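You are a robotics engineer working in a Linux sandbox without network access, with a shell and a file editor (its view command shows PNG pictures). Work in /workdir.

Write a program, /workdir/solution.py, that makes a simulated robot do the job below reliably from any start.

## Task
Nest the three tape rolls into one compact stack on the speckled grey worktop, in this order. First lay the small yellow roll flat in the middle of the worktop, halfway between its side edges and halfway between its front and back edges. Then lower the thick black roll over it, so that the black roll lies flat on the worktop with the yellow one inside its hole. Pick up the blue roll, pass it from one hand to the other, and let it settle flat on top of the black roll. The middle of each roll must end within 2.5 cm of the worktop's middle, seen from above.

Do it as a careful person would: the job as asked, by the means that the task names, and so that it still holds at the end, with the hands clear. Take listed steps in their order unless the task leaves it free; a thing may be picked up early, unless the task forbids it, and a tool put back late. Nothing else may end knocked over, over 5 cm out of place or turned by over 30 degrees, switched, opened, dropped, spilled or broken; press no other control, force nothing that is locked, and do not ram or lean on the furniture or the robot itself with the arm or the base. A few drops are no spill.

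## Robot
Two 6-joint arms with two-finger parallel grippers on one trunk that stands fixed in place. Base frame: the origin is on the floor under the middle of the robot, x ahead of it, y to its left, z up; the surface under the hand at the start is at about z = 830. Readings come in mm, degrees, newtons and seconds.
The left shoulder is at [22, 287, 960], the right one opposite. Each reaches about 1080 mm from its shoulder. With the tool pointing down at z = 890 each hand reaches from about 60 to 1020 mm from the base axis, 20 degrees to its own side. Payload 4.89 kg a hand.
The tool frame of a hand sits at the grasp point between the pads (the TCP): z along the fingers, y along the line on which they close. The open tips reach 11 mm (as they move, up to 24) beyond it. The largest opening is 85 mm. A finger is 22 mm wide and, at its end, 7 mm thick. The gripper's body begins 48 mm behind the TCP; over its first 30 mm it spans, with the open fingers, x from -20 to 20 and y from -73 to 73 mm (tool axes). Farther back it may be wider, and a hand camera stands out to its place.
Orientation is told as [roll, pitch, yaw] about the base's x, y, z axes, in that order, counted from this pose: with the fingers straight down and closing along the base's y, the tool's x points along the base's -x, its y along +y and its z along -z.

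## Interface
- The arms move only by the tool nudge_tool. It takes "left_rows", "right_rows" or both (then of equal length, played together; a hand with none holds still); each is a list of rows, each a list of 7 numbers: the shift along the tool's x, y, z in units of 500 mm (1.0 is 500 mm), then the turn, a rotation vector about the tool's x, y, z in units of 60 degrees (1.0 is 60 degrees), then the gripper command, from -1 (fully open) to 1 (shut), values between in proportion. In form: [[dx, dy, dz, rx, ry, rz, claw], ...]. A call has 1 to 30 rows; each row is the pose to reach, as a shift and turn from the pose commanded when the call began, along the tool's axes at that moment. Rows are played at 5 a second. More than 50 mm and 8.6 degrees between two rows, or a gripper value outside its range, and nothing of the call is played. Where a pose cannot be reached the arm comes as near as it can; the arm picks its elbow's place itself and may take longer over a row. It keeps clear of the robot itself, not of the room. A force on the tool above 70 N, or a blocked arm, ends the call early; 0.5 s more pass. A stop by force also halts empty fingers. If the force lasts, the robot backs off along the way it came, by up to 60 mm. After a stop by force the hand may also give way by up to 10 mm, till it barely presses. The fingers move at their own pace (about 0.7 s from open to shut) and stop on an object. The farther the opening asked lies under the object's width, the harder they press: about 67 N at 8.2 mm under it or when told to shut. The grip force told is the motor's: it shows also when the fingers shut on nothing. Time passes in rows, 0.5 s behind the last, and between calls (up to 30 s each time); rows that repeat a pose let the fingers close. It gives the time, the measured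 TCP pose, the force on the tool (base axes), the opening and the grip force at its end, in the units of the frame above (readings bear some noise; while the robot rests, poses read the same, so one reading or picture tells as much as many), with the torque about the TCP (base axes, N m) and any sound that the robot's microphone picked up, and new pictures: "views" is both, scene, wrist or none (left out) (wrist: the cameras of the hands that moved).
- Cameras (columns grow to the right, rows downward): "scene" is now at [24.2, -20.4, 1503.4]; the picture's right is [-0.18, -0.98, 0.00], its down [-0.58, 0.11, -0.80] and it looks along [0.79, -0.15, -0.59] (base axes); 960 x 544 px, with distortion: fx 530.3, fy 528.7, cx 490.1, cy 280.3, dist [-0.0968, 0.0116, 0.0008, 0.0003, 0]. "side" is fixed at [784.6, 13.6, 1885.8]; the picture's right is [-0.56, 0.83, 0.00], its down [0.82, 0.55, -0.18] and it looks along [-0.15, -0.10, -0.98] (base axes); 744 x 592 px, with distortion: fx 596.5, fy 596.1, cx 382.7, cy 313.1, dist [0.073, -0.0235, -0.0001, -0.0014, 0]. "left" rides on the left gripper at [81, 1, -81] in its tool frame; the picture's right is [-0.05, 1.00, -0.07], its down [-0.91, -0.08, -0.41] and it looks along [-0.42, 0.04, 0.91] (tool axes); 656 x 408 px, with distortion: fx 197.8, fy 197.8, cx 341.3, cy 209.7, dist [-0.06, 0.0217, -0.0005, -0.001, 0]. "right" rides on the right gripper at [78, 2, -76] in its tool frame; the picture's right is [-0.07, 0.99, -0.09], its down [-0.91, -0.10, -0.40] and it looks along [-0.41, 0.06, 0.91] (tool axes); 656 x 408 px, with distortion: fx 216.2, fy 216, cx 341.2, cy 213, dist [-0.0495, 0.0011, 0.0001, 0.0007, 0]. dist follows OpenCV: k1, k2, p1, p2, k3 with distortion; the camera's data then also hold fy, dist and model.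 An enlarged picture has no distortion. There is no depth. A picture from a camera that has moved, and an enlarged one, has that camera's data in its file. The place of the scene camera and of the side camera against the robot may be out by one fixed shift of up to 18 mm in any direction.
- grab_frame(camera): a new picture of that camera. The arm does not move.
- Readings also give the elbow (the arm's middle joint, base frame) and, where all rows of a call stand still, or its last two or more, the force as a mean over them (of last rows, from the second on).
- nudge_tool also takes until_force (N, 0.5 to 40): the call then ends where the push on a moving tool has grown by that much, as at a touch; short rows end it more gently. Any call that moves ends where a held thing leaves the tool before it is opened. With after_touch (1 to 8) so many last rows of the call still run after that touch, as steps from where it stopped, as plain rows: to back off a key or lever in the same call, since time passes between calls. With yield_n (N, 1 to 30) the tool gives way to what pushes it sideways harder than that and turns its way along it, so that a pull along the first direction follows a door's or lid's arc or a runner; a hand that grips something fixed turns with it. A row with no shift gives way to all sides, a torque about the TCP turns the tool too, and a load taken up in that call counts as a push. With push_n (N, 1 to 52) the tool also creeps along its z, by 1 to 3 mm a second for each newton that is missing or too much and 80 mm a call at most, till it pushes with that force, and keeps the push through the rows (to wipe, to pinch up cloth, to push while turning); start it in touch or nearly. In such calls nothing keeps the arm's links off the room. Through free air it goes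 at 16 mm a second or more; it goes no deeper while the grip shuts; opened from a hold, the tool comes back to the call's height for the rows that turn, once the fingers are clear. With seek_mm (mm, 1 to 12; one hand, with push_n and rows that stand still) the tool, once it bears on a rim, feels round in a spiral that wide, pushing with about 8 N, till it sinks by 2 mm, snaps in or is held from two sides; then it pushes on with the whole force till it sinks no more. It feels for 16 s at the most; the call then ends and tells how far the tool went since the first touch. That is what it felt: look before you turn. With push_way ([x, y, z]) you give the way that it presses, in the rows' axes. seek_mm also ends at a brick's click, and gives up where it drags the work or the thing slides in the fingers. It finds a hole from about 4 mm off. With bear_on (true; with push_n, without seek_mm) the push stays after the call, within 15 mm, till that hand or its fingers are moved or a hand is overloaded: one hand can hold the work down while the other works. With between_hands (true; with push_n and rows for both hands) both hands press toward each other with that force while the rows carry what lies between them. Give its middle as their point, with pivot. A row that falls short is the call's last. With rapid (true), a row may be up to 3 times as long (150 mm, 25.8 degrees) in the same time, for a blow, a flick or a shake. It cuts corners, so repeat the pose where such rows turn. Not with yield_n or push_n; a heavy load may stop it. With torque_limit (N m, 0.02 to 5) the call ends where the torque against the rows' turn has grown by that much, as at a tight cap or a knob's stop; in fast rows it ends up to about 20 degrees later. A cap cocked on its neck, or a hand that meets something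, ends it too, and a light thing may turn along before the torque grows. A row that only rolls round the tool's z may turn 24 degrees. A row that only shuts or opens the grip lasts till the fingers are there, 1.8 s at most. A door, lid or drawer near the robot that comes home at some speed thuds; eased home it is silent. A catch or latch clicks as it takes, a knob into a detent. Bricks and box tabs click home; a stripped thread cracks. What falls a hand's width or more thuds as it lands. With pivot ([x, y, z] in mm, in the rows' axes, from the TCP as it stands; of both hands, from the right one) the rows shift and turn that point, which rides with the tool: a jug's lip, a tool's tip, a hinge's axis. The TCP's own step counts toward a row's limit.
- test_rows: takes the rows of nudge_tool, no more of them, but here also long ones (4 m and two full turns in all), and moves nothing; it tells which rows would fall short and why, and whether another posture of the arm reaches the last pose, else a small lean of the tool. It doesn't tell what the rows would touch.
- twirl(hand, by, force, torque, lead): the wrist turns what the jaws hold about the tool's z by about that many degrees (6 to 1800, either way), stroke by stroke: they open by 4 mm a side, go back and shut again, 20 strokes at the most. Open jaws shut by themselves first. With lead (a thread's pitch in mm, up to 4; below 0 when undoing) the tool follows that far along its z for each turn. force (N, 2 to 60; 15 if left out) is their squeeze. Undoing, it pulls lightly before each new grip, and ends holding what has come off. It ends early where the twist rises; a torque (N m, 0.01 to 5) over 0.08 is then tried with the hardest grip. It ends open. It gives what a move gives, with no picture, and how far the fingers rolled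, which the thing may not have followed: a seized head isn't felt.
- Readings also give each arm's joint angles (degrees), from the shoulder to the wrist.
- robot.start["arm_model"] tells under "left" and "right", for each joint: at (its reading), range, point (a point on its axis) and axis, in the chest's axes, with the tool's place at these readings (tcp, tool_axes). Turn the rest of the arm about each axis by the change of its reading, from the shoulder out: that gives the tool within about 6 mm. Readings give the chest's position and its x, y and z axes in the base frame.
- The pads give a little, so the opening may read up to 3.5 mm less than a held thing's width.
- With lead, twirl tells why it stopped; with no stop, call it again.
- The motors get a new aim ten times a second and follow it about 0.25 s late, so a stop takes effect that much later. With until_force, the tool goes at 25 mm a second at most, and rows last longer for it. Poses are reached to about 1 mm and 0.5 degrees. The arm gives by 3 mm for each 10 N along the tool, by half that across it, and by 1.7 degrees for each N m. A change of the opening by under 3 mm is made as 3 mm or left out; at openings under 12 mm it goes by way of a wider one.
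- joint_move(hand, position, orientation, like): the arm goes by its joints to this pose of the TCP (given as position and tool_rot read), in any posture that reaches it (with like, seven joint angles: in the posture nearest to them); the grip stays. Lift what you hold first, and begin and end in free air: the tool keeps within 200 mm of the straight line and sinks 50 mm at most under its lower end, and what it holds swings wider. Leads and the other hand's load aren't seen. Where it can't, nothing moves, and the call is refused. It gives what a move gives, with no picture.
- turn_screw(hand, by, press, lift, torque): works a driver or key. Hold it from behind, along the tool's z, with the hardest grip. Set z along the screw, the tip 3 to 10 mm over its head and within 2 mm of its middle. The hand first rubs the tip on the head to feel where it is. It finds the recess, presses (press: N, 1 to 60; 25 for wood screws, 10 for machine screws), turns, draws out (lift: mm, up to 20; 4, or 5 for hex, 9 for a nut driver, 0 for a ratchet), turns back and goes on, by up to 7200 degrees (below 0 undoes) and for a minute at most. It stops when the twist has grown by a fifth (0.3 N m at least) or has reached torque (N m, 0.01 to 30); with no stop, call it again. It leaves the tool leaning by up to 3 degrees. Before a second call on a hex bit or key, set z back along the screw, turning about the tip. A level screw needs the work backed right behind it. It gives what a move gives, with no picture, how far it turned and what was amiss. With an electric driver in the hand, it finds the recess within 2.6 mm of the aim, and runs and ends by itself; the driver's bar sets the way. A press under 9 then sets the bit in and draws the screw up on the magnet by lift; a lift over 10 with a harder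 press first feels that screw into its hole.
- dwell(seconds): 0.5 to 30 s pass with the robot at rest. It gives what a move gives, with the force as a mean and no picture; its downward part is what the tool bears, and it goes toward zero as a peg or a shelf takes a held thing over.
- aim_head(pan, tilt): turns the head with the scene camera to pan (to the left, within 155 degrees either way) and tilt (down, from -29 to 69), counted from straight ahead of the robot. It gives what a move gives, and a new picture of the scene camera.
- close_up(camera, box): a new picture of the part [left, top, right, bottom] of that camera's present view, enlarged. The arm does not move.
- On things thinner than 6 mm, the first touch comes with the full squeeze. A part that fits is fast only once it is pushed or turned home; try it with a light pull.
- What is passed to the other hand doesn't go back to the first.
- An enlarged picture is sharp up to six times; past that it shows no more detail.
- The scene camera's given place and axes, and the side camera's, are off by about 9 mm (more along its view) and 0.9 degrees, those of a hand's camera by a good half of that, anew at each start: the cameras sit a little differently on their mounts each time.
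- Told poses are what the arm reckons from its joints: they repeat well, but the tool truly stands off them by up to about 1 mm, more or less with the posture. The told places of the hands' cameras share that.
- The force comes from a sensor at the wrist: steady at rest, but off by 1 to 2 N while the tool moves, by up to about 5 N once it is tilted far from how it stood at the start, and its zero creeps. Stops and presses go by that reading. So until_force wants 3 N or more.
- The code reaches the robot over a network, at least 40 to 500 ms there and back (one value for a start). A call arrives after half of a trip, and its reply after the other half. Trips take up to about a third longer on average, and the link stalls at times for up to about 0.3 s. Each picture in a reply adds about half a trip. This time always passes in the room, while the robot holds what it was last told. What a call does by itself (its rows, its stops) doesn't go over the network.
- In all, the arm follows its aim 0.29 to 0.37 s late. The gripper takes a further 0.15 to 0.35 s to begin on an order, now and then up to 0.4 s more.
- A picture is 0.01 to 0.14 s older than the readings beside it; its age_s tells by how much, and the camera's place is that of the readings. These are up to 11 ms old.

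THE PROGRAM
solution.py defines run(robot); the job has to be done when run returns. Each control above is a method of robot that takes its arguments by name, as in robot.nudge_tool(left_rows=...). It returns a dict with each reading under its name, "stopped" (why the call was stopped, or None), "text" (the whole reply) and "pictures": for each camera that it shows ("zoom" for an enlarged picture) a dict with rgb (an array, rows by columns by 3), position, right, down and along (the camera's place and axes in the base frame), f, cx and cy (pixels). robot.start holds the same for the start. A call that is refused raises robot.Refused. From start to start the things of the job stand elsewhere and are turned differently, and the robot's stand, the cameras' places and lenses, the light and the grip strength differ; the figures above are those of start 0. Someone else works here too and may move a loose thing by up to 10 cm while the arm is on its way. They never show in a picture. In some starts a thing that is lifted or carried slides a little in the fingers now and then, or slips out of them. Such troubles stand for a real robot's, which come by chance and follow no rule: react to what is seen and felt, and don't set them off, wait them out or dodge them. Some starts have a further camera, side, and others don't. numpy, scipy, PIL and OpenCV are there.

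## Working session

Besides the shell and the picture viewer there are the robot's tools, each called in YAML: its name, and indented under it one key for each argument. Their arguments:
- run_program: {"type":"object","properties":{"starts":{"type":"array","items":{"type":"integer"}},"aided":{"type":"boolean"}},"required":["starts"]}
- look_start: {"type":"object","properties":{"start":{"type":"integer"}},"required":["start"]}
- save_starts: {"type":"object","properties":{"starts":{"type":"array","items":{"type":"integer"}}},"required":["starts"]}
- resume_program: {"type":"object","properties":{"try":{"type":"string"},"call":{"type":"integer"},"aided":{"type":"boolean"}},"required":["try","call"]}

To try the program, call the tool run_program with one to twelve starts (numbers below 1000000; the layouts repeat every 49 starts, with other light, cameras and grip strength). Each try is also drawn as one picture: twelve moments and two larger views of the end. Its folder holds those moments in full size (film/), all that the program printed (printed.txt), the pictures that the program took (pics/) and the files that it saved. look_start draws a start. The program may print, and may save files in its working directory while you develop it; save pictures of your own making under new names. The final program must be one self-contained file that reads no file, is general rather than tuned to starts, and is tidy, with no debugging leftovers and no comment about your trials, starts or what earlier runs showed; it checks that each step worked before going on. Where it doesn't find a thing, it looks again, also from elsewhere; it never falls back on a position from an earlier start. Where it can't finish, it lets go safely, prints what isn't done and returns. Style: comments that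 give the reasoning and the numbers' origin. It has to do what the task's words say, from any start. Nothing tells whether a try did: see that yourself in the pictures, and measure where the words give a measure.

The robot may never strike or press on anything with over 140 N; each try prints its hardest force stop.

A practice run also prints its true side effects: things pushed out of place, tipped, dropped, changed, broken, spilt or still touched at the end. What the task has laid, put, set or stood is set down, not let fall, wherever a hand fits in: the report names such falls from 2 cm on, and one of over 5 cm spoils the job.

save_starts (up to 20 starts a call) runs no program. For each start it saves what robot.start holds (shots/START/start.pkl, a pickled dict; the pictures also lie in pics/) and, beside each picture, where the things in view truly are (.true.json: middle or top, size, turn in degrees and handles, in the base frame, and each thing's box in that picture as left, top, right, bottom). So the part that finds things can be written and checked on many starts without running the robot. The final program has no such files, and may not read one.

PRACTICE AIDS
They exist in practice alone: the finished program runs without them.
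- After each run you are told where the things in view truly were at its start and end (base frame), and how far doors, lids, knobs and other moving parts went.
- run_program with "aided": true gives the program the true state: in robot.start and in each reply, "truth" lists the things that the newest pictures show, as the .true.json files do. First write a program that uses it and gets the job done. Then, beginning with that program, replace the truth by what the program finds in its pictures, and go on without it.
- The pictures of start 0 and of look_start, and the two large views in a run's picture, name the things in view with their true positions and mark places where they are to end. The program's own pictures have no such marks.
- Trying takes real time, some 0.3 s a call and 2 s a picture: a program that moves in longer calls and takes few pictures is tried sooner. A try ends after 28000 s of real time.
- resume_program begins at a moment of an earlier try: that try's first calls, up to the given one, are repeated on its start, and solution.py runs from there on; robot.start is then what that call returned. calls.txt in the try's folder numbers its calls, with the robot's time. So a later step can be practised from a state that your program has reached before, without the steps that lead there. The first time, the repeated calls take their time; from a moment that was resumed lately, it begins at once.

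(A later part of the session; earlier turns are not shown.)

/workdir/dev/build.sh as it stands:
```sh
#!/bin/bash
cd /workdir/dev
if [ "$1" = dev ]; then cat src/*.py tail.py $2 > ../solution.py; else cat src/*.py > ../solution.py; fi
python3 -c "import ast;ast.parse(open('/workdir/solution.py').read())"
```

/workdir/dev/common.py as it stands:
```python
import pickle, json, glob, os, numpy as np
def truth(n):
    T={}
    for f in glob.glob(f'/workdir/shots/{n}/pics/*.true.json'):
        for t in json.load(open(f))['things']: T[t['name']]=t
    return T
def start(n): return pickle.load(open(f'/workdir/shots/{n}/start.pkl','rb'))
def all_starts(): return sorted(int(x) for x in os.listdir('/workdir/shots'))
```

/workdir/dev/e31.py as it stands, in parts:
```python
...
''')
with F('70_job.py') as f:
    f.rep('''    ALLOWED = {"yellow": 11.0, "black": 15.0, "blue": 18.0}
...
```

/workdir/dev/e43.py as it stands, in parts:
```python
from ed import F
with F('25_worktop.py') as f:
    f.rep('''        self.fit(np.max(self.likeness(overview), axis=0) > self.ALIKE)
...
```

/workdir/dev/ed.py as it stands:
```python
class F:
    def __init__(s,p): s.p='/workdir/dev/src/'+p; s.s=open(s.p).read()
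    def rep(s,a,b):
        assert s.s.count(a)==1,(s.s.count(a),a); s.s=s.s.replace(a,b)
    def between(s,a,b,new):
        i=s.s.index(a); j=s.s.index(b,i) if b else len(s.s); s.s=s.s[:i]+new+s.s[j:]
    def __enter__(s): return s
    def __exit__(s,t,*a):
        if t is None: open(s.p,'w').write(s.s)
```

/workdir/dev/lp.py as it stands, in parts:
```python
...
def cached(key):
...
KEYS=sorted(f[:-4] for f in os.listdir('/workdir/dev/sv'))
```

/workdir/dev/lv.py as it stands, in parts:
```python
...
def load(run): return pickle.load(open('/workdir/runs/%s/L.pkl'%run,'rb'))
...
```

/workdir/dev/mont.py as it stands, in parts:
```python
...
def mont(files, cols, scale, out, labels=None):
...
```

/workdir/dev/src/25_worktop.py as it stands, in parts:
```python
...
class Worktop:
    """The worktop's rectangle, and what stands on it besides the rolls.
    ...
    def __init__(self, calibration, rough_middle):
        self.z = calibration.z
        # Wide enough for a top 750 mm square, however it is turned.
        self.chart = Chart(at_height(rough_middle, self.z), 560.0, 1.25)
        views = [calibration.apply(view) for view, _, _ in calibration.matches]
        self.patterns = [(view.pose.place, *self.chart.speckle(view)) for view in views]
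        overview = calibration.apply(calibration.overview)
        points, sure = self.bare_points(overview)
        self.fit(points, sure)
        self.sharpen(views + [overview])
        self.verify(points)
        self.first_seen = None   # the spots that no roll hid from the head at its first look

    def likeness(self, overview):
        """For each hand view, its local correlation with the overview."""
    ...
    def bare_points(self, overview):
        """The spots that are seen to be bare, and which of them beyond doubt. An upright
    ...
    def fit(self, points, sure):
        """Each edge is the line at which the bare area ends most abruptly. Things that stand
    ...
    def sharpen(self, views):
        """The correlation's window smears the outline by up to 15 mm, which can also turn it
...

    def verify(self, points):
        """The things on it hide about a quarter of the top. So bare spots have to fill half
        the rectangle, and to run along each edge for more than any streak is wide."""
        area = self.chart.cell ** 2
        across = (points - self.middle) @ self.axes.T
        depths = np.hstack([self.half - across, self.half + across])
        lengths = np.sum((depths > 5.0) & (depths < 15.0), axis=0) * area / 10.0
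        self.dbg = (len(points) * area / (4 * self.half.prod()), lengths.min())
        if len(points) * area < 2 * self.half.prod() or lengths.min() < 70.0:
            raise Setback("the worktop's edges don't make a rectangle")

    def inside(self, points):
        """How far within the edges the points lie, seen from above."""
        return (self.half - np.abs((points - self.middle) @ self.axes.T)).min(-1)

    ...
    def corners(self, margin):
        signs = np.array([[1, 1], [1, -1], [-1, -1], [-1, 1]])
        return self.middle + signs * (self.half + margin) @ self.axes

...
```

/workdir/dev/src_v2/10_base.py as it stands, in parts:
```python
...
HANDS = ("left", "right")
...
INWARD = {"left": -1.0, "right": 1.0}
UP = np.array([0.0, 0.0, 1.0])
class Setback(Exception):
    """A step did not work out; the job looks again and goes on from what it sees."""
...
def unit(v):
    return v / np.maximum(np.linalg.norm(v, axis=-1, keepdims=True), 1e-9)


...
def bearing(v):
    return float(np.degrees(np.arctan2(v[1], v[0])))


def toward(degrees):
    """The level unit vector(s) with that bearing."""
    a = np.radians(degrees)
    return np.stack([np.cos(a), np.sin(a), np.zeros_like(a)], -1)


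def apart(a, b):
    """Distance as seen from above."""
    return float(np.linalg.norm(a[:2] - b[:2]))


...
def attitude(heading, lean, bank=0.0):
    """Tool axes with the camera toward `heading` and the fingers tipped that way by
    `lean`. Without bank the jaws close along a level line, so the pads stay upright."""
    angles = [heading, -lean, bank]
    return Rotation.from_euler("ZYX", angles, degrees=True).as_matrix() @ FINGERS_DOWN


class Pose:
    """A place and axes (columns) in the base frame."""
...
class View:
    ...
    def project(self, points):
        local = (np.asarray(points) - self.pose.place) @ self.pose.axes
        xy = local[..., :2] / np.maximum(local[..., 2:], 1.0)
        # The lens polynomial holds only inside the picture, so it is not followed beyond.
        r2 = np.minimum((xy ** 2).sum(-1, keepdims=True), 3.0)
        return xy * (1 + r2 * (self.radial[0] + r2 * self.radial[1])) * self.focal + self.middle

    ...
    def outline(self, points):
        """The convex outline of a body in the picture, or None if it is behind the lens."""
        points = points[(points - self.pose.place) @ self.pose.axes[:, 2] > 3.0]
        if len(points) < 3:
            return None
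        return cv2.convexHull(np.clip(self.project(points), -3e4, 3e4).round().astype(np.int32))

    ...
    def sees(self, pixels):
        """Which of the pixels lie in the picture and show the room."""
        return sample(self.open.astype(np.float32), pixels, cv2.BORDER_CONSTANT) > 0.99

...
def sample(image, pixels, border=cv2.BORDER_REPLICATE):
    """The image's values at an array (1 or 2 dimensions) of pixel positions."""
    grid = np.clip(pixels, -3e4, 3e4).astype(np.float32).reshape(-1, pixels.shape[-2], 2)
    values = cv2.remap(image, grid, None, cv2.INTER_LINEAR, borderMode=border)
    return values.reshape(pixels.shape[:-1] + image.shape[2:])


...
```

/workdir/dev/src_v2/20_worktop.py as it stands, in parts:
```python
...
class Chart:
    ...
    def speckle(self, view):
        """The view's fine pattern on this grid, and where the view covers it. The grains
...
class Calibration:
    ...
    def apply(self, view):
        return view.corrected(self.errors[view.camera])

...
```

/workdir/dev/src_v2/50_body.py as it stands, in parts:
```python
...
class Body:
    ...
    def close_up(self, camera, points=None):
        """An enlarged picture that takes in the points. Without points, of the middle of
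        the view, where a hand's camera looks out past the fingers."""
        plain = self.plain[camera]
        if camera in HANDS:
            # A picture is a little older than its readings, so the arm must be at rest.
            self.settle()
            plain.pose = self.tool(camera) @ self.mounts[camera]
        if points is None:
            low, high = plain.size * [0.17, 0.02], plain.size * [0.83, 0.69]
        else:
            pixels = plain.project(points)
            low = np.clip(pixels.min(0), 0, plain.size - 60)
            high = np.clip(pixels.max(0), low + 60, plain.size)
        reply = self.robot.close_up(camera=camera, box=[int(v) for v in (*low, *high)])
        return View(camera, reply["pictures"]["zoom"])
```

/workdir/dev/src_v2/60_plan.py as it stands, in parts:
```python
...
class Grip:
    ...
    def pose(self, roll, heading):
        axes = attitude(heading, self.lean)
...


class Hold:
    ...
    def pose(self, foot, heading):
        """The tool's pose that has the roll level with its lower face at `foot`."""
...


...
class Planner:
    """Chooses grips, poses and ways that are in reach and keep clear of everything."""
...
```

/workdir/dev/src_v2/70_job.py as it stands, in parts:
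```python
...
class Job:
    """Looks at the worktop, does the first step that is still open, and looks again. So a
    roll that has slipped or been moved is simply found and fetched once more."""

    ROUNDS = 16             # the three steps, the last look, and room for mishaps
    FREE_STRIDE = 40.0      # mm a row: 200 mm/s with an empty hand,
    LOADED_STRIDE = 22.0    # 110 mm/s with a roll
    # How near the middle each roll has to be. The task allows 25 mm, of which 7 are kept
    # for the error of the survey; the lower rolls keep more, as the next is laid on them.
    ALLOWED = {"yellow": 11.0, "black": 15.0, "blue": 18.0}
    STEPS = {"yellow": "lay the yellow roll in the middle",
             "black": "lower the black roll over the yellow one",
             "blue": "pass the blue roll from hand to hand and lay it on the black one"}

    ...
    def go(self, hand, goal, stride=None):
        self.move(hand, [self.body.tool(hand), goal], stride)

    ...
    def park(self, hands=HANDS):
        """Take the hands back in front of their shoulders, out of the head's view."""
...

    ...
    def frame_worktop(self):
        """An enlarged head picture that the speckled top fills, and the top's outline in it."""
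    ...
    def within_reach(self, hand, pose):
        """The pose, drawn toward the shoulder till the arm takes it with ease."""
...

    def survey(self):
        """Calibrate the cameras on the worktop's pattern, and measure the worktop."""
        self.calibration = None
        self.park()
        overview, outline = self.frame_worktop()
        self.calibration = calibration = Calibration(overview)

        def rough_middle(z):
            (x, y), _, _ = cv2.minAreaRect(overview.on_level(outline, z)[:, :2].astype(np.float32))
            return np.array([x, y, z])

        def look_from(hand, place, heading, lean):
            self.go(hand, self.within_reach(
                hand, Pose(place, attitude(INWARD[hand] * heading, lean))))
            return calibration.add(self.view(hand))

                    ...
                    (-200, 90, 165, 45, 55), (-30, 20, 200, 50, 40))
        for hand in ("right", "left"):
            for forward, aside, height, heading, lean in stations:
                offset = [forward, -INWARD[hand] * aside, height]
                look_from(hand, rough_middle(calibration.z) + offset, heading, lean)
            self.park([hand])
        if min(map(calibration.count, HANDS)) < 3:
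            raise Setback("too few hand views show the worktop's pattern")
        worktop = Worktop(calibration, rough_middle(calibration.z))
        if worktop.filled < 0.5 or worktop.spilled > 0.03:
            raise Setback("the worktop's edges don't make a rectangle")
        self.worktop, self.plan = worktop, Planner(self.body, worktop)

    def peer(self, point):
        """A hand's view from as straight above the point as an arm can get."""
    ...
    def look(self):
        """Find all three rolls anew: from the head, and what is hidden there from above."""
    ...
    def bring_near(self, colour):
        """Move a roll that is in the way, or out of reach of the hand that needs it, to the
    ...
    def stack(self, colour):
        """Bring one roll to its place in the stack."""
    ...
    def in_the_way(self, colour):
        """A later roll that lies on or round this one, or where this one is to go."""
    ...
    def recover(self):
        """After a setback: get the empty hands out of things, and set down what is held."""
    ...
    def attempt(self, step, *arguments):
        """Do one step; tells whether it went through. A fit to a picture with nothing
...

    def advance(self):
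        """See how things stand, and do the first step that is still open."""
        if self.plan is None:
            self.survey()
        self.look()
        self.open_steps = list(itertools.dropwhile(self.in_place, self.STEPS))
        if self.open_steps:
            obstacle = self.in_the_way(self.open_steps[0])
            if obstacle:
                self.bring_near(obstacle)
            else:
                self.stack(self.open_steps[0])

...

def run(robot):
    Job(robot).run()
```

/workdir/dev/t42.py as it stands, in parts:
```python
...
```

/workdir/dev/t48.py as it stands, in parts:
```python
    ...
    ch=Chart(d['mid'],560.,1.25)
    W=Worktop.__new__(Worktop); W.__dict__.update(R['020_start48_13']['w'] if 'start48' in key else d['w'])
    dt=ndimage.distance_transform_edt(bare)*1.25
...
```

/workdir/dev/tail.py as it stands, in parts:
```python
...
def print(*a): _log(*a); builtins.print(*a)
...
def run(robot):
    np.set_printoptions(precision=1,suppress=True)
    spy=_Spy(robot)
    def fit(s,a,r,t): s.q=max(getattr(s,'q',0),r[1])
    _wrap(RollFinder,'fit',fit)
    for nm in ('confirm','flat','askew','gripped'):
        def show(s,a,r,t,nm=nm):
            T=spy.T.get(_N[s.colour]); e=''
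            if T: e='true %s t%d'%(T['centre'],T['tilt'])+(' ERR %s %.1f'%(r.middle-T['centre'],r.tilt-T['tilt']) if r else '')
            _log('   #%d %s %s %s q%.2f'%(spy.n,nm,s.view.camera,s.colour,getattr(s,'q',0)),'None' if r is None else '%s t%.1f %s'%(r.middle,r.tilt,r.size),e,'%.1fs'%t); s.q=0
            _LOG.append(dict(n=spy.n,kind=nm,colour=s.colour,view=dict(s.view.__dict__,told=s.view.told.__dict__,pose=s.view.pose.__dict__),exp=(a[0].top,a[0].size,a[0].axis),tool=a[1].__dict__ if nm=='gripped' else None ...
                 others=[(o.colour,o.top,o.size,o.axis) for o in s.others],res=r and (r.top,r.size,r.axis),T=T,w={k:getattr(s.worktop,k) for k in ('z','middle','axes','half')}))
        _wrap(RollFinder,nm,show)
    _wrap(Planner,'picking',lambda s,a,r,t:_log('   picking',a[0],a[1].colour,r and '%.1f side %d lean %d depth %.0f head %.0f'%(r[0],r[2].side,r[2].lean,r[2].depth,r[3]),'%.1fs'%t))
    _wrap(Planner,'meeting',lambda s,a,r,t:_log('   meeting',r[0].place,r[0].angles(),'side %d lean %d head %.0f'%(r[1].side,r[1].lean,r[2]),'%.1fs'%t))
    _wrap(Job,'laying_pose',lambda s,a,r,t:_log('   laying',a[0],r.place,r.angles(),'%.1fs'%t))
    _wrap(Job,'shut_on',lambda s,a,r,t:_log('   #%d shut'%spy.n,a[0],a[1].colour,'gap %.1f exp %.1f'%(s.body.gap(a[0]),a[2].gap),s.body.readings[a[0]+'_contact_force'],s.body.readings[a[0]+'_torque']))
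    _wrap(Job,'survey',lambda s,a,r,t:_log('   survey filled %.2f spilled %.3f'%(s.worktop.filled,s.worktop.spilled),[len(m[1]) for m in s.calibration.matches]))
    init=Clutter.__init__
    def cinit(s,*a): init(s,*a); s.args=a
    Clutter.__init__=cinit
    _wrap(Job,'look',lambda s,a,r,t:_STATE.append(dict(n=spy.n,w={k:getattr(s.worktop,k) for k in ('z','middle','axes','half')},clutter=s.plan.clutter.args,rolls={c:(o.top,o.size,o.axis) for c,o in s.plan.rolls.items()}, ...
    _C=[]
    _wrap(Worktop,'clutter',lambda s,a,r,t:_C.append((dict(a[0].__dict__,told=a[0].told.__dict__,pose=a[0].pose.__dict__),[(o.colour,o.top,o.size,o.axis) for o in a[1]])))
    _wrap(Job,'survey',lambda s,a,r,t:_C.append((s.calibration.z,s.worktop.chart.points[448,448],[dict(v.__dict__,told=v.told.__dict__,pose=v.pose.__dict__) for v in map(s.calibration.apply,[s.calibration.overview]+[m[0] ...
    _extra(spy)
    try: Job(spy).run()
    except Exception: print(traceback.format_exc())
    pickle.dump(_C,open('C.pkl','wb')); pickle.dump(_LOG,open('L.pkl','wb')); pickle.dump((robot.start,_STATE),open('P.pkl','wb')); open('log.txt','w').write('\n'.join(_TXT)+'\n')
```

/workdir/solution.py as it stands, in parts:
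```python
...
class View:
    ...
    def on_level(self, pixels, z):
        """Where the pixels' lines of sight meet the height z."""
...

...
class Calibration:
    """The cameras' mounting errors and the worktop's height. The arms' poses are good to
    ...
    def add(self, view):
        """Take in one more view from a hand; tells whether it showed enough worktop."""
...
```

```bash
cd /workdir/dev && cat > e44.py <<'EOF'
from ed import F
with F('25_worktop.py') as f:
    f.rep('''        self.dbg = (len(points) * area / (4 * self.half.prod()), lengths.min())
''','')
with F('70_job.py') as f:
    f.rep('''    ROUNDS = 16             # the three steps, the last look, and room for mishaps
''','''    SURVEYS = 6             # once from the usual places, then from five others round them
    ROUNDS = 16             # the three steps, the last look, and room for mishaps
''')
    f.rep('''    def survey(self):
        """Calibrate the cameras on the worktop's pattern, and measure the worktop."""
''','''    def survey(self, failures):
        """Calibrate the cameras on the worktop's pattern, and measure the worktop. After
        each failure the hands look from elsewhere, by about a roll's radius."""
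        shift = 50.0 * min(failures, 1) * toward(144.0 * failures)
''')
    f.rep('''hand, Pose(place, attitude(INWARD[hand] * heading, lean))))''','''hand, Pose(place + shift, attitude(INWARD[hand] * heading, lean))))''')
    f.rep('''        worktop = Worktop(calibration, rough_middle(calibration.z))
        if worktop.filled < 0.5 or worktop.spilled > 0.03:
            raise Setback("the worktop's edges don't make a rectangle")
        self.worktop, self.plan = worktop, Planner(self.body, worktop)
''','''        self.worktop = Worktop(calibration, rough_middle(calibration.z))
        self.plan = Planner(self.body, self.worktop)
''')
    f.between('    def advance(self):','\n\ndef run(robot):','''    def assess(self):
        """Take the hands away and see which steps are still open."""
        self.look()
        self.open_steps = list(itertools.dropwhile(self.in_place, self.STEPS))

    def advance(self):
        """See how things stand, and do the first step that is still open."""
        self.assess()
        if self.open_steps:
            obstacle = self.in_the_way(self.open_steps[0])
            if obstacle:
                self.bring_near(obstacle)
            else:
                self.stack(self.open_steps[0])

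    def run(self):
        if any(self.attempt(self.survey, failures) for failures in range(self.SURVEYS)):
            for step in [self.advance] * self.ROUNDS + [self.assess]:
                if not self.attempt(step):
                    self.recover()
                if not self.open_steps:
                    print("done; off the middle by", ", ".join(
                        "%.0f mm (%s)" % (apart(roll.top, self.worktop.middle), roll.colour)
                        for roll in self.plan.rolls.values()))
                    return
        self.recover()
        print("not done:", "; ".join(self.STEPS[colour] for colour in self.open_steps))
''')
EOF
python e44.py && sed -i "s/_log('   survey filled %.2f spilled %.3f'%(s.worktop.filled,s.worktop.spilled),/_log('   survey',s.worktop.middle,s.worktop.half,/" tail.py && cat > x_survey.py <<'EOF'
def _extra(spy):
    f=Job.survey
    def g(self,n):
        f(self,n); print('survey',n,self.worktop.middle,self.worktop.half)
        if n<5:
            self.plan=self.worktop=None; raise Setback('test')
    Job.survey=g
EOF
./build.sh dev x_survey.py; grep -n "filled\|spilled" src/*.py
```

```text
src/25_worktop.py:158:        """A height map of the other things, in cells of 5 mm: each occupied spot is filled
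src/40_hand.py:22:    """The hand as convex bodies in its tool frame: the told sizes, filled in from pictures
```

run_program:
  starts: [48,2231,29]
  aided: true

```text
start 48: the program ran to its end; ended at 509 s after 318 calls; force stops 0; side effects: none; picture: runs/024_start48/film.png
truly, at the start (base frame, mm): insulating tape middle [654.0, 4.0, 942.0], turned 179.0 degrees; hobby chest worktop top [888.0, -20.0, 932.0], turned -128.0 degrees; duct tape middle [1031.0, 201.0, 958.0], turned -103.0 degrees; masking tape middle [713.0, -126.0, 945.0], turned -128.0 degrees
truly, at the end (base frame, mm): insulating tape middle [886.0, -20.0, 942.0], turned -174.0 degrees; hobby chest worktop top [888.0, -20.0, 932.0], turned -128.0 degrees; duct tape middle [887.0, -20.0, 958.0], turned -99.0 degrees; masking tape middle [886.0, -20.0, 996.0], turned 157.0 degrees; lid middle [392.0, -780.0, 1064.0], turned -128.0 degrees; green filament spool middle [568.0, -661.0, 987.0], turned -151.0 degrees; purple filament spool middle [677.0, -496.0, 987.0], turned -102.0 degrees; silica bead jar middle [392.0, -780.0, 1016.0], turned -128.0 degrees
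truly, parts that move: top hobby chest drawer slides from 0 (shut) to 473 (open) mm: 0 at the start, 0 to 0 on the way, 0 at the end; second hobby chest drawer slides from 0 (shut) to 473 (open) mm: 0 at the start, 0 to 0 on the way, 0 at the end
survey 0 [886.8 -19.7 931.9] [318.6 307.6]
setback: test
survey 1 [886.6 -19.1 932.2] [318.3 307.2]
setback: test
survey 2 [887.1 -19.4 931.8] [318.5 307.7]
setback: test
survey 3 [906.2   5.  932.1] [287.3 307.1]
setback: test
survey 4 [887.2 -19.9 931.7] [317.9 307.6]
setback: test
survey 5 [887.2 -19.9 931.7] [318.7 307.2]
done; off the middle by 0 mm (blue), 0 mm (black), 1 mm (yellow)

start 2231: the program ran to its end; ended at 575 s after 308 calls; force stops 0; side effects: none; picture: runs/024_start2231/film.png
truly, at the start (base frame, mm): insulating tape middle [950.0, -37.0, 908.0], turned 147.0 degrees; hobby chest worktop top [925.0, -147.0, 898.0], turned -140.0 degrees; duct tape middle [1017.0, 134.0, 923.0], turned -43.0 degrees; masking tape middle [725.0, -220.0, 911.0], turned 8.0 degrees
truly, at the end (base frame, mm): insulating tape middle [923.0, -147.0, 908.0], turned 141.0 degrees; hobby chest worktop top [925.0, -147.0, 898.0], turned -140.0 degrees; duct tape middle [923.0, -147.0, 923.0], turned -30.0 degrees; masking tape middle [922.0, -147.0, 960.0], turned -85.0 degrees; purple filament spool middle [586.0, -590.0, 952.0], turned -40.0 degrees; lid middle [306.0, -764.0, 1025.0], turned -140.0 degrees; green filament spool middle [478.0, -732.0, 952.0], turned -123.0 degrees; silica bead jar middle [306.0, -764.0, 979.0], turned -140.0 degrees
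truly, parts that move: top hobby chest drawer slides from 0 (shut) to 456 (open) mm: 0 at the start, 0 to 0 on the way, 0 at the end; second hobby chest drawer slides from 0 (shut) to 456 (open) mm: 0 at the start, 0 to 0 on the way, 0 at the end; third hobby chest drawer slides from 0 (shut) to 456 (open) mm: 0 at the start, 0 to 0 on the way, 0 at the end
survey 0 [ 924.1 -146.6  898.1] [306.2 295.8]
setback: test
survey 1 [ 923.8 -146.7  898.2] [306.3 296. ]
setback: test
survey 2 [ 924.7 -147.3  897.7] [306.3 296.5]
setback: test
survey 3 [ 923.5 -147.1  898. ] [306.3 295.7]
setback: test
survey 4 [ 924.1 -147.2  898. ] [305.6 296. ]
setback: test
survey 5 [ 923.6 -147.1  898.2] [306.5 296.4]
done; off the middle by 1 mm (blue), 1 mm (black), 0 mm (yellow)

start 29: the program ran to its end; ended at 697 s after 338 calls; force stops 0; side effects: none; picture: runs/024_start29/film.png
truly, at the start (base frame, mm): insulating tape middle [838.0, 188.0, 837.0], turned -148.0 degrees; hobby chest worktop top [899.0, -77.0, 828.0], turned -131.0 degrees; duct tape middle [944.0, 79.0, 851.0], turned -73.0 degrees; masking tape middle [700.0, -103.0, 840.0], turned -120.0 degrees; purple filament spool middle [666.0, -491.0, 877.0], turned -71.0 degrees
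truly, at the end (base frame, mm): insulating tape middle [899.0, -77.0, 837.0], turned 159.0 degrees; hobby chest worktop top [899.0, -77.0, 828.0], turned -131.0 degrees; duct tape middle [899.0, -76.0, 851.0], turned -120.0 degrees; masking tape middle [900.0, -76.0, 885.0], turned 170.0 degrees; lid middle [419.0, -728.0, 946.0], turned -131.0 degrees; green filament spool middle [547.0, -626.0, 877.0], turned -141.0 degrees; silica bead jar middle [419.0, -728.0, 903.0], turned -131.0 degrees; purple filament spool middle [666.0, -491.0, 877.0], turned -71.0 degrees; white desiccant cup middle [318.0, -828.0, 893.0], turned -131.0 degrees
truly, parts that move: top hobby chest drawer slides from 0 (shut) to 422 (open) mm: 0 at the start, 0 to 0 on the way, 0 at the end; second hobby chest drawer slides from 0 (shut) to 422 (open) mm: 0 at the start, 0 to 0 on the way, 0 at the end; third hobby chest drawer slides from 0 (shut) to 422 (open) mm: 0 at the start, 0 to 0 on the way, 0 at the end
survey 0 [897.5 -77.  827.3] [282.7 273.6]
setback: test
survey 1 [897.9 -77.  827.5] [283.  273.5]
setback: test
survey 2 [897.2 -77.3 827.5] [283.1 273.6]
setback: test
survey 3 [897.9 -76.6 827.6] [282.9 273.2]
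setback: test
survey 4 [897.1 -77.  827.5] [282.9 273.6]
setback: test
survey 5 [898.6 -77.  827.2] [283.5 274.3]
setback: the yellow roll is no longer where it was
setback: the yellow roll has slipped from the fingers
done; off the middle by 1 mm (blue), 1 mm (black), 1 mm (yellow)
```

```bash
cd /workdir/dev && ./build.sh && export OMP_NUM_THREADS=1 OPENBLAS_NUM_THREADS=1 && cat > t49.py <<'EOF'
from t42 import *
if __name__=='__main__':
    with Pool(2) as p: p.map(one,[(r,k) for r in ('024_start48','024_start2231','024_start29') for k in range(6)],1)
    ims=[]
    for key in ('024_start48_0','024_start48_3','020_start44_0','020_start41_0'):
        C,mid,T,counts=cached(key); W=Worktop(C,mid); ov=C.apply(C.overview); bare=np.max(W.likeness(ov),axis=0)>W.ALIKE
        cov=np.sum([c for _,_,c in W.patterns],0)
        a=sample(ov.rgb,ov.project(W.chart.points))[...,::-1].copy(); a[bare]=(a[bare]*0.5+[0,100,0]).astype(np.uint8); a[cov==0]=(a[cov==0]*0.5+[100,0,0]).astype(np.uint8)
        cv2.polylines(a,[((W.corners(0)-W.chart.points[0,0])[:,:2]/1.25).round().astype(np.int32)],True,(0,0,255),2)
        for l,_,_ in W.patterns: cv2.circle(a,tuple(((l-W.chart.points[0,0])[:2]/1.25).astype(int).tolist()),6,(0,255,255),-1)
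        ims.append(a); print(key,W.middle,W.half,mid,[round(l[2]-W.z) for l,_,_ in W.patterns])
    mont(ims,2,0.55,'m.png')
EOF
python t49.py
```

```text
024_start48_0 [886.8 -19.7 931.9] [318.6 307.6] [948.2  -9.  931.9] [440, 288, 263, 270, 309, 302, 273, 282, 320]
024_start48_3 [900.7  -2.  932.1] [295.5 307.1] [948.   -7.6 932.1] [440, 287, 263, 271, 309, 303, 273, 282, 319]
020_start44_0 [ 899.4 -130.3  922.4] [319.3 308.8] [ 883.7 -164.1  922.4] [345, 303, 269, 271, 307, 288, 259, 271, 306]
020_start41_0 [891.9   3.1 917.4] [313.2 302.9] [901.1  36.9 917.4] [382, 308, 270, 278, 317, 288, 259, 269, 305]
```

View /workdir/dev/m.png

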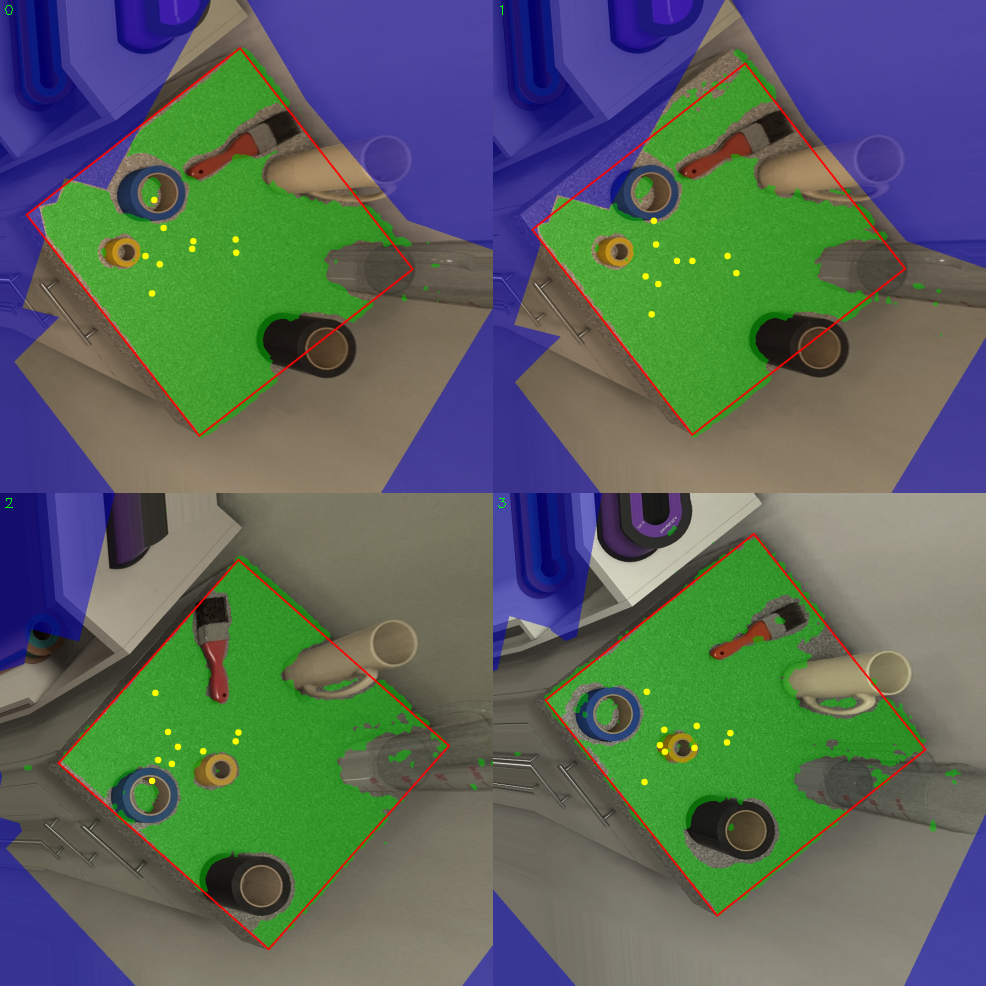

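```bash
cd /workdir/dev && export OMP_NUM_THREADS=1 OPENBLAS_NUM_THREADS=1 && cat > e45.py <<'EOF'
from ed import F
with F('25_worktop.py') as f:
    f.rep('''        points, sure = self.bare_points(overview)
        self.fit(points, sure)
        self.sharpen(views + [overview])
        self.verify(points)
''','''        self.bare, sure = self.bare_points(overview)
        self.fit(self.bare, sure)
        self.sharpen(self.views + [overview])
''')
    f.rep('''        views = [calibration.apply(view) for view, _, _ in calibration.matches]
        self.patterns = [(view.pose.place, *self.chart.speckle(view)) for view in views]
''','''        self.views = [calibration.apply(view) for view, _, _ in calibration.matches]
        self.patterns = [(view.pose.place, *self.chart.speckle(view)) for view in self.views]
''')
    f.between('    def verify(self, points):','    def inside(self, points):','''    def blind_spot(self):
        """Of the edge that the hands have seen the least of: the share seen, and a point on
        the rest. The bare area also ends where the views end, or get too slanted (55 degrees)
        to resolve the grains, so a stretch counts only if a view reaches 30 mm past it."""
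        corners = self.corners(30.0)
        edges = np.linspace(corners, np.roll(corners, 1, axis=0), 24, axis=1)[:, 2:-2]
        seen = np.any([view.sees(view.project(edges))
                       & (unit(view.pose.place - edges) @ UP > np.cos(np.radians(55.0)))
                       for view in self.views], axis=0)
        worst = seen.mean(1).argmin()
        return seen[worst].mean(), np.average(edges[worst], 0, weights=1.001 - seen[worst])

    def is_borne_out(self):
        """The things on it hide about a quarter of the top. So bare spots have to fill half
        the rectangle, and to run along each edge for more than any streak is wide."""
        area = self.chart.cell ** 2
        across = (self.bare - self.middle) @ self.axes.T
        depths = np.hstack([self.half - across, self.half + across])
        lengths = np.sum((depths > 5.0) & (depths < 15.0), axis=0) * area / 10.0
        return len(self.bare) * area > 2 * self.half.prod() and lengths.min() > 70.0

''')
EOF
python e45.py && cat > t50.py <<'EOF'
from lp import *
from common import all_starts
from multiprocessing import Pool
def one(key):
    cv2.setNumThreads(1)
    C,mid,T,counts=cached(key); W=Worktop(C,mid); s,p=W.blind_spot()
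    return [apart(W.middle,np.array(T['top'])),s*100,bearing(p-W.middle),W.is_borne_out()]
if __name__=='__main__':
    F=[]
    for n in all_starts():
        for h in HANDS:
            d=json.load(open(f'../shots/{n}/pics/000_{h}.json')); F.append([d['f'],d['cx'],d['cy'],n])
    F=np.array(F); print(np.percentile(F[:,:3],[0,10,50,90,100],axis=0).T, F[np.argsort(-F[:,0])[:14]][:,[0,3]].T.astype(int).tolist())
    keys=[k for k in KEYS if int(k[:3])>=16 and not (k.startswith('020_start48') and k!='020_start48_0')]
    with Pool(2) as p: A=np.array(p.map(one,keys,1))
    print(np.percentile(A[:,1],[0,5,10,25,50,75,100]),A[:,3].min())
    print([(k[4:].replace('start',''),*a[:3].round().astype(int).tolist()) for k,a in zip(keys,A) if a[1]<55 or a[0]>4])
EOF
time python t50.py
```

```text
[[145.  164.1 192.6 263.9 329.1]
 [308.3 314.1 328.7 339.2 347.7]
 [191.8 196.9 203.6 213.  216.2]] [[329, 327, 327, 317, 302, 300, 293, 291, 291, 290, 285, 277, 274, 269], [2583, 49, 252, 48, 16, 40, 4, 28, 354, 2381, 507, 48, 27, 1337]]
[  0.    0.   32.   67.5  90.  100.  100. ] 1.0
[('354_0', 1, 50, -111), ('507_0', 2, 50, 58), ('1602_0', 1, 40, 43), ('2028_0', 0, 20, 49), ('48_0', 1, 0, -128), ('2231_3', 1, 45, -121), ('48_0', 1, 0, -128), ('48_1', 2, 0, -38), ('48_2', 1, 15, -125), ('48_3', 22, 0, -128), ('48_5', 1, 0, -128)]
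real	0m41.340s
user	1m19.335s
sys	0m1.026s
```

```bash
cd /workdir/dev && cat > e46.py <<'EOF'
from ed import F
with F('50_body.py') as f:
    f.rep('''        """An enlarged picture that takes in the points. Without points, of the middle of
        the view, where a hand's camera looks out past the fingers."""''','''        """An enlarged picture that takes in the points. Without points, of all that lies
        within 51 degrees of the camera's axis, down to where the fingers are (24 degrees)."""''')
    f.rep('''            low, high = plain.size * [0.17, 0.02], plain.size * [0.83, 0.69]
        else:
            pixels = plain.project(points)
            low = np.clip(pixels.min(0), 0, plain.size - 60)
            high = np.clip(pixels.max(0), low + 60, plain.size)
''','''            pixels = plain.middle + plain.focal * np.tan(np.radians([[-51, -51], [51, 24]]))
        else:
            pixels = plain.project(points)
        low = np.clip(pixels.min(0), 0, plain.size - 60)
        high = np.clip(pixels.max(0), low + 60, plain.size)
''')
with F('70_job.py') as f:
    f.rep('''        self.worktop = Worktop(calibration, rough_middle(calibration.z))
        self.plan = Planner(self.body, self.worktop)
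''','''        worktop = Worktop(calibration, rough_middle(calibration.z))
        # Narrow lenses miss parts of the outline. For each edge, a hand may go almost half
        # the way toward it and face it as nearly as its wrist likes.
        for _ in range(4):
            share, spot = worktop.blind_spot()
            if share > 0.6:
                break
            way = spot - worktop.middle
            hand = "left" if way[1] < 0 else "right"
            look_from(hand, worktop.middle + 0.45 * way + 215.0 * UP - shift,
                      np.clip(abs(bearing(way)), 35.0, 110.0), 40.0)
            self.park([hand])
            worktop = Worktop(calibration, worktop.middle)
        if worktop.blind_spot()[0] < 0.25 or not worktop.is_borne_out():
            raise Setback("the worktop's edges can't all be made out")
        self.worktop, self.plan = worktop, Planner(self.body, worktop)
''')
EOF
python e46.py && cat > x_survey.py <<'EOF'
def _extra(spy):
    f=Job.survey
    def g(self,n):
        f(self,n); T=spy.T['hobby chest worktop']
        builtins.print('s%d err %.1f views %d share %.2f;'%(n,apart(self.worktop.middle,np.array(T['top'])),len(self.calibration.matches),self.worktop.blind_spot()[0]),end=' ')
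        self.plan=self.worktop=None
    def run(self):
        for n in (0,3,1): self.attempt(g,self,n)
    Job.run=run
EOF
./build.sh dev x_survey.py
```

```text
(no output)
```

run_program:
  starts: [48,2583,2028,1602,252,354]
  aided: true

```text
start 48: the program ran to its end; ended at 177 s after 102 calls; force stops 0; side effects: none; picture: runs/025_start48/film.png
truly, at the start (base frame, mm): insulating tape middle [654.0, 4.0, 942.0], turned 179.0 degrees; hobby chest worktop top [888.0, -20.0, 932.0], turned -128.0 degrees; duct tape middle [1031.0, 201.0, 958.0], turned -103.0 degrees; masking tape middle [713.0, -126.0, 945.0], turned -128.0 degrees
truly, at the end (base frame, mm): insulating tape middle [654.0, 4.0, 942.0], turned 179.0 degrees; hobby chest worktop top [888.0, -20.0, 932.0], turned -128.0 degrees; duct tape middle [1031.0, 201.0, 958.0], turned -103.0 degrees; masking tape middle [713.0, -126.0, 945.0], turned -128.0 degrees; lid middle [392.0, -780.0, 1064.0], turned -128.0 degrees; green filament spool middle [568.0, -661.0, 987.0], turned -151.0 degrees; purple filament spool middle [677.0, -496.0, 987.0], turned -102.0 degrees; silica bead jar middle [392.0, -780.0, 1016.0], turned -128.0 degrees
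truly, parts that move: top hobby chest drawer slides from 0 (shut) to 473 (open) mm: 0 at the start, 0 to 0 on the way, 0 at the end
s0 err 1.0 views 9 share 0.90; s3 err 1.2 views 10 share 1.00; s1 err 0.7 views 9 share 0.85;

start 2583: the program ran to its end; ended at 179 s after 98 calls; force stops 0; side effects: none; picture: runs/025_start2583/film.png
truly, at the start (base frame, mm): insulating tape middle [808.0, 56.0, 831.0], turned -118.0 degrees; hobby chest worktop top [927.0, -123.0, 823.0], turned -138.0 degrees; duct tape middle [996.0, 67.0, 846.0], turned -135.0 degrees; masking tape middle [632.0, -119.0, 835.0], turned 130.0 degrees; paint brush middle [837.0, -370.0, 831.0], turned -61.0 degrees; purple filament spool middle [678.0, -549.0, 872.0], turned -87.0 degrees
truly, at the end (base frame, mm): insulating tape middle [808.0, 56.0, 831.0], turned -118.0 degrees; hobby chest worktop top [927.0, -123.0, 823.0], turned -138.0 degrees; duct tape middle [996.0, 67.0, 846.0], turned -135.0 degrees; masking tape middle [632.0, -119.0, 835.0], turned 130.0 degrees; lid middle [376.0, -724.0, 941.0], turned -138.0 degrees; silica bead jar middle [376.0, -724.0, 898.0], turned -138.0 degrees; green filament spool middle [547.0, -693.0, 872.0], turned -155.0 degrees; purple filament spool middle [678.0, -549.0, 872.0], turned -87.0 degrees
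truly, parts that move: top hobby chest drawer slides from 0 (shut) to 426 (open) mm: 0 at the start, 0 to 0 on the way, 0 at the end; second hobby chest drawer slides from 0 (shut) to 426 (open) mm: 0 at the start, 0 to 0 on the way, 0 at the end
s0 err 1.4 views 9 share 1.00; s3 err 1.5 views 9 share 0.90; s1 err 1.4 views 9 share 0.90;

start 2028: the program ran to its end; ended at 203 s after 98 calls; force stops 0; side effects: none; picture: runs/025_start2028/film.png
truly, at the start (base frame, mm): insulating tape middle [641.0, -33.0, 940.0], turned -19.0 degrees; hobby chest worktop top [888.0, -36.0, 930.0], turned -135.0 degrees; duct tape middle [1028.0, 104.0, 956.0], turned 157.0 degrees; masking tape middle [715.0, -136.0, 943.0], turned -135.0 degrees; purple filament spool middle [608.0, -465.0, 986.0], turned -95.0 degrees; paint brush middle [842.0, -242.0, 939.0], turned -102.0 degrees
truly, at the end (base frame, mm): insulating tape middle [641.0, -33.0, 940.0], turned -19.0 degrees; hobby chest worktop top [888.0, -36.0, 930.0], turned -135.0 degrees; duct tape middle [1028.0, 104.0, 956.0], turned 157.0 degrees; masking tape middle [715.0, -136.0, 943.0], turned -135.0 degrees; green filament spool middle [478.0, -626.0, 986.0], turned -176.0 degrees; purple filament spool middle [608.0, -465.0, 986.0], turned -95.0 degrees; lid middle [302.0, -738.0, 1063.0], turned -135.0 degrees; silica bead jar middle [302.0, -738.0, 1015.0], turned -135.0 degrees
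truly, parts that move: top hobby chest drawer slides from 0 (shut) to 477 (open) mm: 0 at the start, 0 to 0 on the way, 0 at the end
s0 err 1.5 views 9 share 0.90; s3 err 1.4 views 9 share 0.85; s1 err 2.0 views 9 share 0.80;

start 1602: the program ran to its end; ended at 205 s after 106 calls; force stops 0; side effects: none; picture: runs/025_start1602/film.png
truly, at the start (base frame, mm): insulating tape middle [691.0, 2.0, 943.0], turned 37.0 degrees; hobby chest worktop top [883.0, -125.0, 934.0], turned -137.0 degrees; duct tape middle [877.0, 70.0, 960.0], turned -144.0 degrees; masking tape middle [603.0, -132.0, 947.0], turned -38.0 degrees; purple filament spool middle [584.0, -517.0, 990.0], turned -71.0 degrees
truly, at the end (base frame, mm): insulating tape middle [691.0, 2.0, 943.0], turned 37.0 degrees; hobby chest worktop top [883.0, -125.0, 934.0], turned -137.0 degrees; duct tape middle [877.0, 70.0, 960.0], turned -144.0 degrees; masking tape middle [603.0, -132.0, 947.0], turned -38.0 degrees; purple filament spool middle [584.0, -517.0, 990.0], turned -71.0 degrees; green filament spool middle [409.0, -771.0, 990.0], turned -125.0 degrees; lid middle [263.0, -806.0, 1068.0], turned -137.0 degrees; silica bead jar middle [263.0, -806.0, 1019.0], turned -137.0 degrees
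truly, parts that move: top hobby chest drawer slides from 0 (shut) to 480 (open) mm: 0 at the start, 0 to 0 on the way, 0 at the end
s0 err 2.3 views 9 share 0.75; s3 err 2.6 views 10 share 0.95; s1 err 1.9 views 10 share 0.95;

start 252: the program ran to its end; ended at 178 s after 98 calls; force stops 0; side effects: none; picture: runs/025_start252/film.png
truly, at the start (base frame, mm): insulating tape middle [837.0, -32.0, 831.0], turned -34.0 degrees; hobby chest worktop top [897.0, -62.0, 822.0], turned -137.0 degrees; duct tape middle [883.0, 139.0, 845.0], turned -139.0 degrees; masking tape middle [631.0, -35.0, 834.0], turned -88.0 degrees; purple filament spool middle [624.0, -450.0, 871.0], turned -77.0 degrees; green filament spool middle [491.0, -573.0, 871.0], turned -147.0 degrees; paint brush middle [865.0, -224.0, 829.0], turned -80.0 degrees
truly, at the end (base frame, mm): insulating tape middle [837.0, -32.0, 831.0], turned -34.0 degrees; hobby chest worktop top [897.0, -62.0, 822.0], turned -137.0 degrees; duct tape middle [883.0, 139.0, 845.0], turned -139.0 degrees; masking tape middle [631.0, -35.0, 834.0], turned -88.0 degrees; lid middle [354.0, -662.0, 939.0], turned -137.0 degrees; green filament spool middle [491.0, -573.0, 871.0], turned -147.0 degrees; silica bead jar middle [354.0, -662.0, 897.0], turned -137.0 degrees; purple filament spool middle [624.0, -450.0, 871.0], turned -77.0 degrees; white desiccant cup middle [243.0, -751.0, 888.0], turned -137.0 degrees
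truly, parts that move: top hobby chest drawer slides from 0 (shut) to 422 (open) mm: 0 at the start, 0 to 0 on the way, 0 at the end; second hobby chest drawer slides from 0 (shut) to 422 (open) mm: 0 at the start, 0 to 0 on the way, 0 at the end
s0 err 1.2 views 9 share 1.00; s3 err 1.2 views 9 share 0.90; s1 err 1.4 views 9 share 0.85;

start 354: the program ran to its end; ended at 170 s after 98 calls; force stops 0; side effects: none; picture: runs/025_start354/film.png
truly, at the start (base frame, mm): insulating tape middle [965.0, 21.0, 909.0], turned -28.0 degrees; hobby chest worktop top [888.0, -58.0, 900.0], turned -133.0 degrees; duct tape middle [793.0, 173.0, 925.0], turned -37.0 degrees; masking tape middle [686.0, -142.0, 913.0], turned 14.0 degrees; paint brush middle [833.0, -271.0, 909.0], turned -104.0 degrees; purple filament spool middle [675.0, -531.0, 953.0], turned -114.0 degrees
truly, at the end (base frame, mm): insulating tape middle [965.0, 21.0, 909.0], turned -28.0 degrees; hobby chest worktop top [888.0, -58.0, 900.0], turned -133.0 degrees; duct tape middle [793.0, 173.0, 925.0], turned -37.0 degrees; masking tape middle [686.0, -142.0, 913.0], turned 14.0 degrees; green filament spool middle [489.0, -638.0, 953.0], turned -143.0 degrees; lid middle [347.0, -744.0, 1027.0], turned -133.0 degrees; silica bead jar middle [347.0, -744.0, 981.0], turned -133.0 degrees; purple filament spool middle [675.0, -531.0, 953.0], turned -114.0 degrees
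truly, parts that move: top hobby chest drawer slides from 0 (shut) to 456 (open) mm: 0 at the start, 0 to 0 on the way, 0 at the end; second hobby chest drawer slides from 0 (shut) to 456 (open) mm: 0 at the start, 0 to 0 on the way, 0 at the end
s0 err 1.0 views 9 share 0.95; s3 err 1.5 views 9 share 0.70; s1 err 1.7 views 9 share 0.90;
```

```bash
cd /workdir/dev && cat > e47.py <<'EOF'
from ed import F
with F('70_job.py') as f:
    f.between('    def survey(self, failures):','    def peer(self, point):','''    def look_from(self, hand, place, heading, lean):
        """Add a hand's view to the calibration; tells whether it showed enough worktop."""
        pose = Pose(place, attitude(INWARD[hand] * heading, lean))
        self.go(hand, self.within_reach(hand, pose))
        return self.calibration.add(self.view(hand))

    def calibrate(self, shift):
        """Calibrate the cameras on the worktop's pattern, with the hands `shift` off their
        usual places; gives roughly the worktop's middle."""
        self.calibration = None
        self.park()
        overview, outline = self.frame_worktop()
        self.calibration = calibration = Calibration(overview)

        def rough_middle(z):
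            (x, y), _, _ = cv2.minAreaRect(overview.on_level(outline, z)[:, :2].astype(np.float32))
            return np.array([x, y, z])

        # Till the height is known, the hand stays up where it is sure to be free.
        ahead = toward(bearing(rough_middle(self.free_height - 300.0)))
        places = [distance * ahead + self.free_height * UP for distance in (700.0, 800.0, 600.0)]
        if not any(self.look_from("right", place + shift, 50.0, 30.0) for place in places):
            raise Setback("the worktop's pattern can't be made out from the hand")
        # Turning shows a camera's sideways error, leaning its error in height. Each entry:
        # ahead of the middle, toward the hand's own side, above the top, heading, lean.
        stations = ((-150, 60, 190, 110, 25), (-130, 30, 180, 55, 5),
                    (-200, 90, 165, 45, 55), (-30, 20, 200, 50, 40))
        for hand in ("right", "left"):
            for forward, aside, height, heading, lean in stations:
                offset = shift + [forward, -INWARD[hand] * aside, height]
                self.look_from(hand, rough_middle(calibration.z) + offset, heading, lean)
            self.park([hand])
        if min(map(calibration.count, HANDS)) < 3:
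            raise Setback("too few hand views show the worktop's pattern")
        return rough_middle(calibration.z)

    def survey(self, failures):
        """Measure the worktop. After each failure the hands look from elsewhere, by about
        a large roll's radius."""
        middle = self.calibrate(50.0 * min(failures, 1) * toward(144.0 * failures))
        worktop = Worktop(self.calibration, middle)
        # Narrow lenses miss parts of the outline. Then a hand goes almost half the way to
        # that edge, above the tallest thing, and faces it as nearly as its wrist likes.
        for _ in range(4):
            share, spot = worktop.blind_spot()
            if share > 0.6:
                break
            way = spot - worktop.middle
            hand = "left" if way[1] < 0 else "right"
            place = worktop.middle + 0.45 * way + (Worktop.TALLEST + 65.0) * UP
            self.look_from(hand, place, np.clip(abs(bearing(way)), 35.0, 110.0), 40.0)
            self.park([hand])
            worktop = Worktop(self.calibration, worktop.middle)
        if worktop.blind_spot()[0] < 0.25 or not worktop.is_borne_out():
            raise Setback("the worktop's edges can't all be made out")
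        self.worktop, self.plan = worktop, Planner(self.body, worktop)

''')
EOF
python e47.py && ./build.sh && cp ../solution.py final_v3.py && awk 'length>100' ../solution.py | wc -l; python -m pyflakes ../solution.py 2>&1 | head -3; python - <<'EOF'
import numpy as np
rng=np.random.default_rng(5)
L=[48]+[int(x) for x in rng.permutation(48)]
S=[int(rng.integers(100,20000))*49+l for l in L]
for i in range(0,49,12): print(S[i:i+12])
EOF
```

```text
0
python3.13: No module named pyflakes
[203104, 519700, 321763, 292525, 791016, 154323, 313465, 120718, 150203, 278940, 686017, 569970]
[442301, 170249, 783943, 784770, 234542, 63159, 316720, 147275, 784840, 511537, 499352, 288261]
[498693, 948259, 235213, 753835, 19099, 310890, 914903, 854487, 88579, 826927, 828794, 446919]
[363601, 960842, 932241, 665269, 394366, 209871, 918020, 266967, 547193, 662725, 239059, 312225]
[727886]
```

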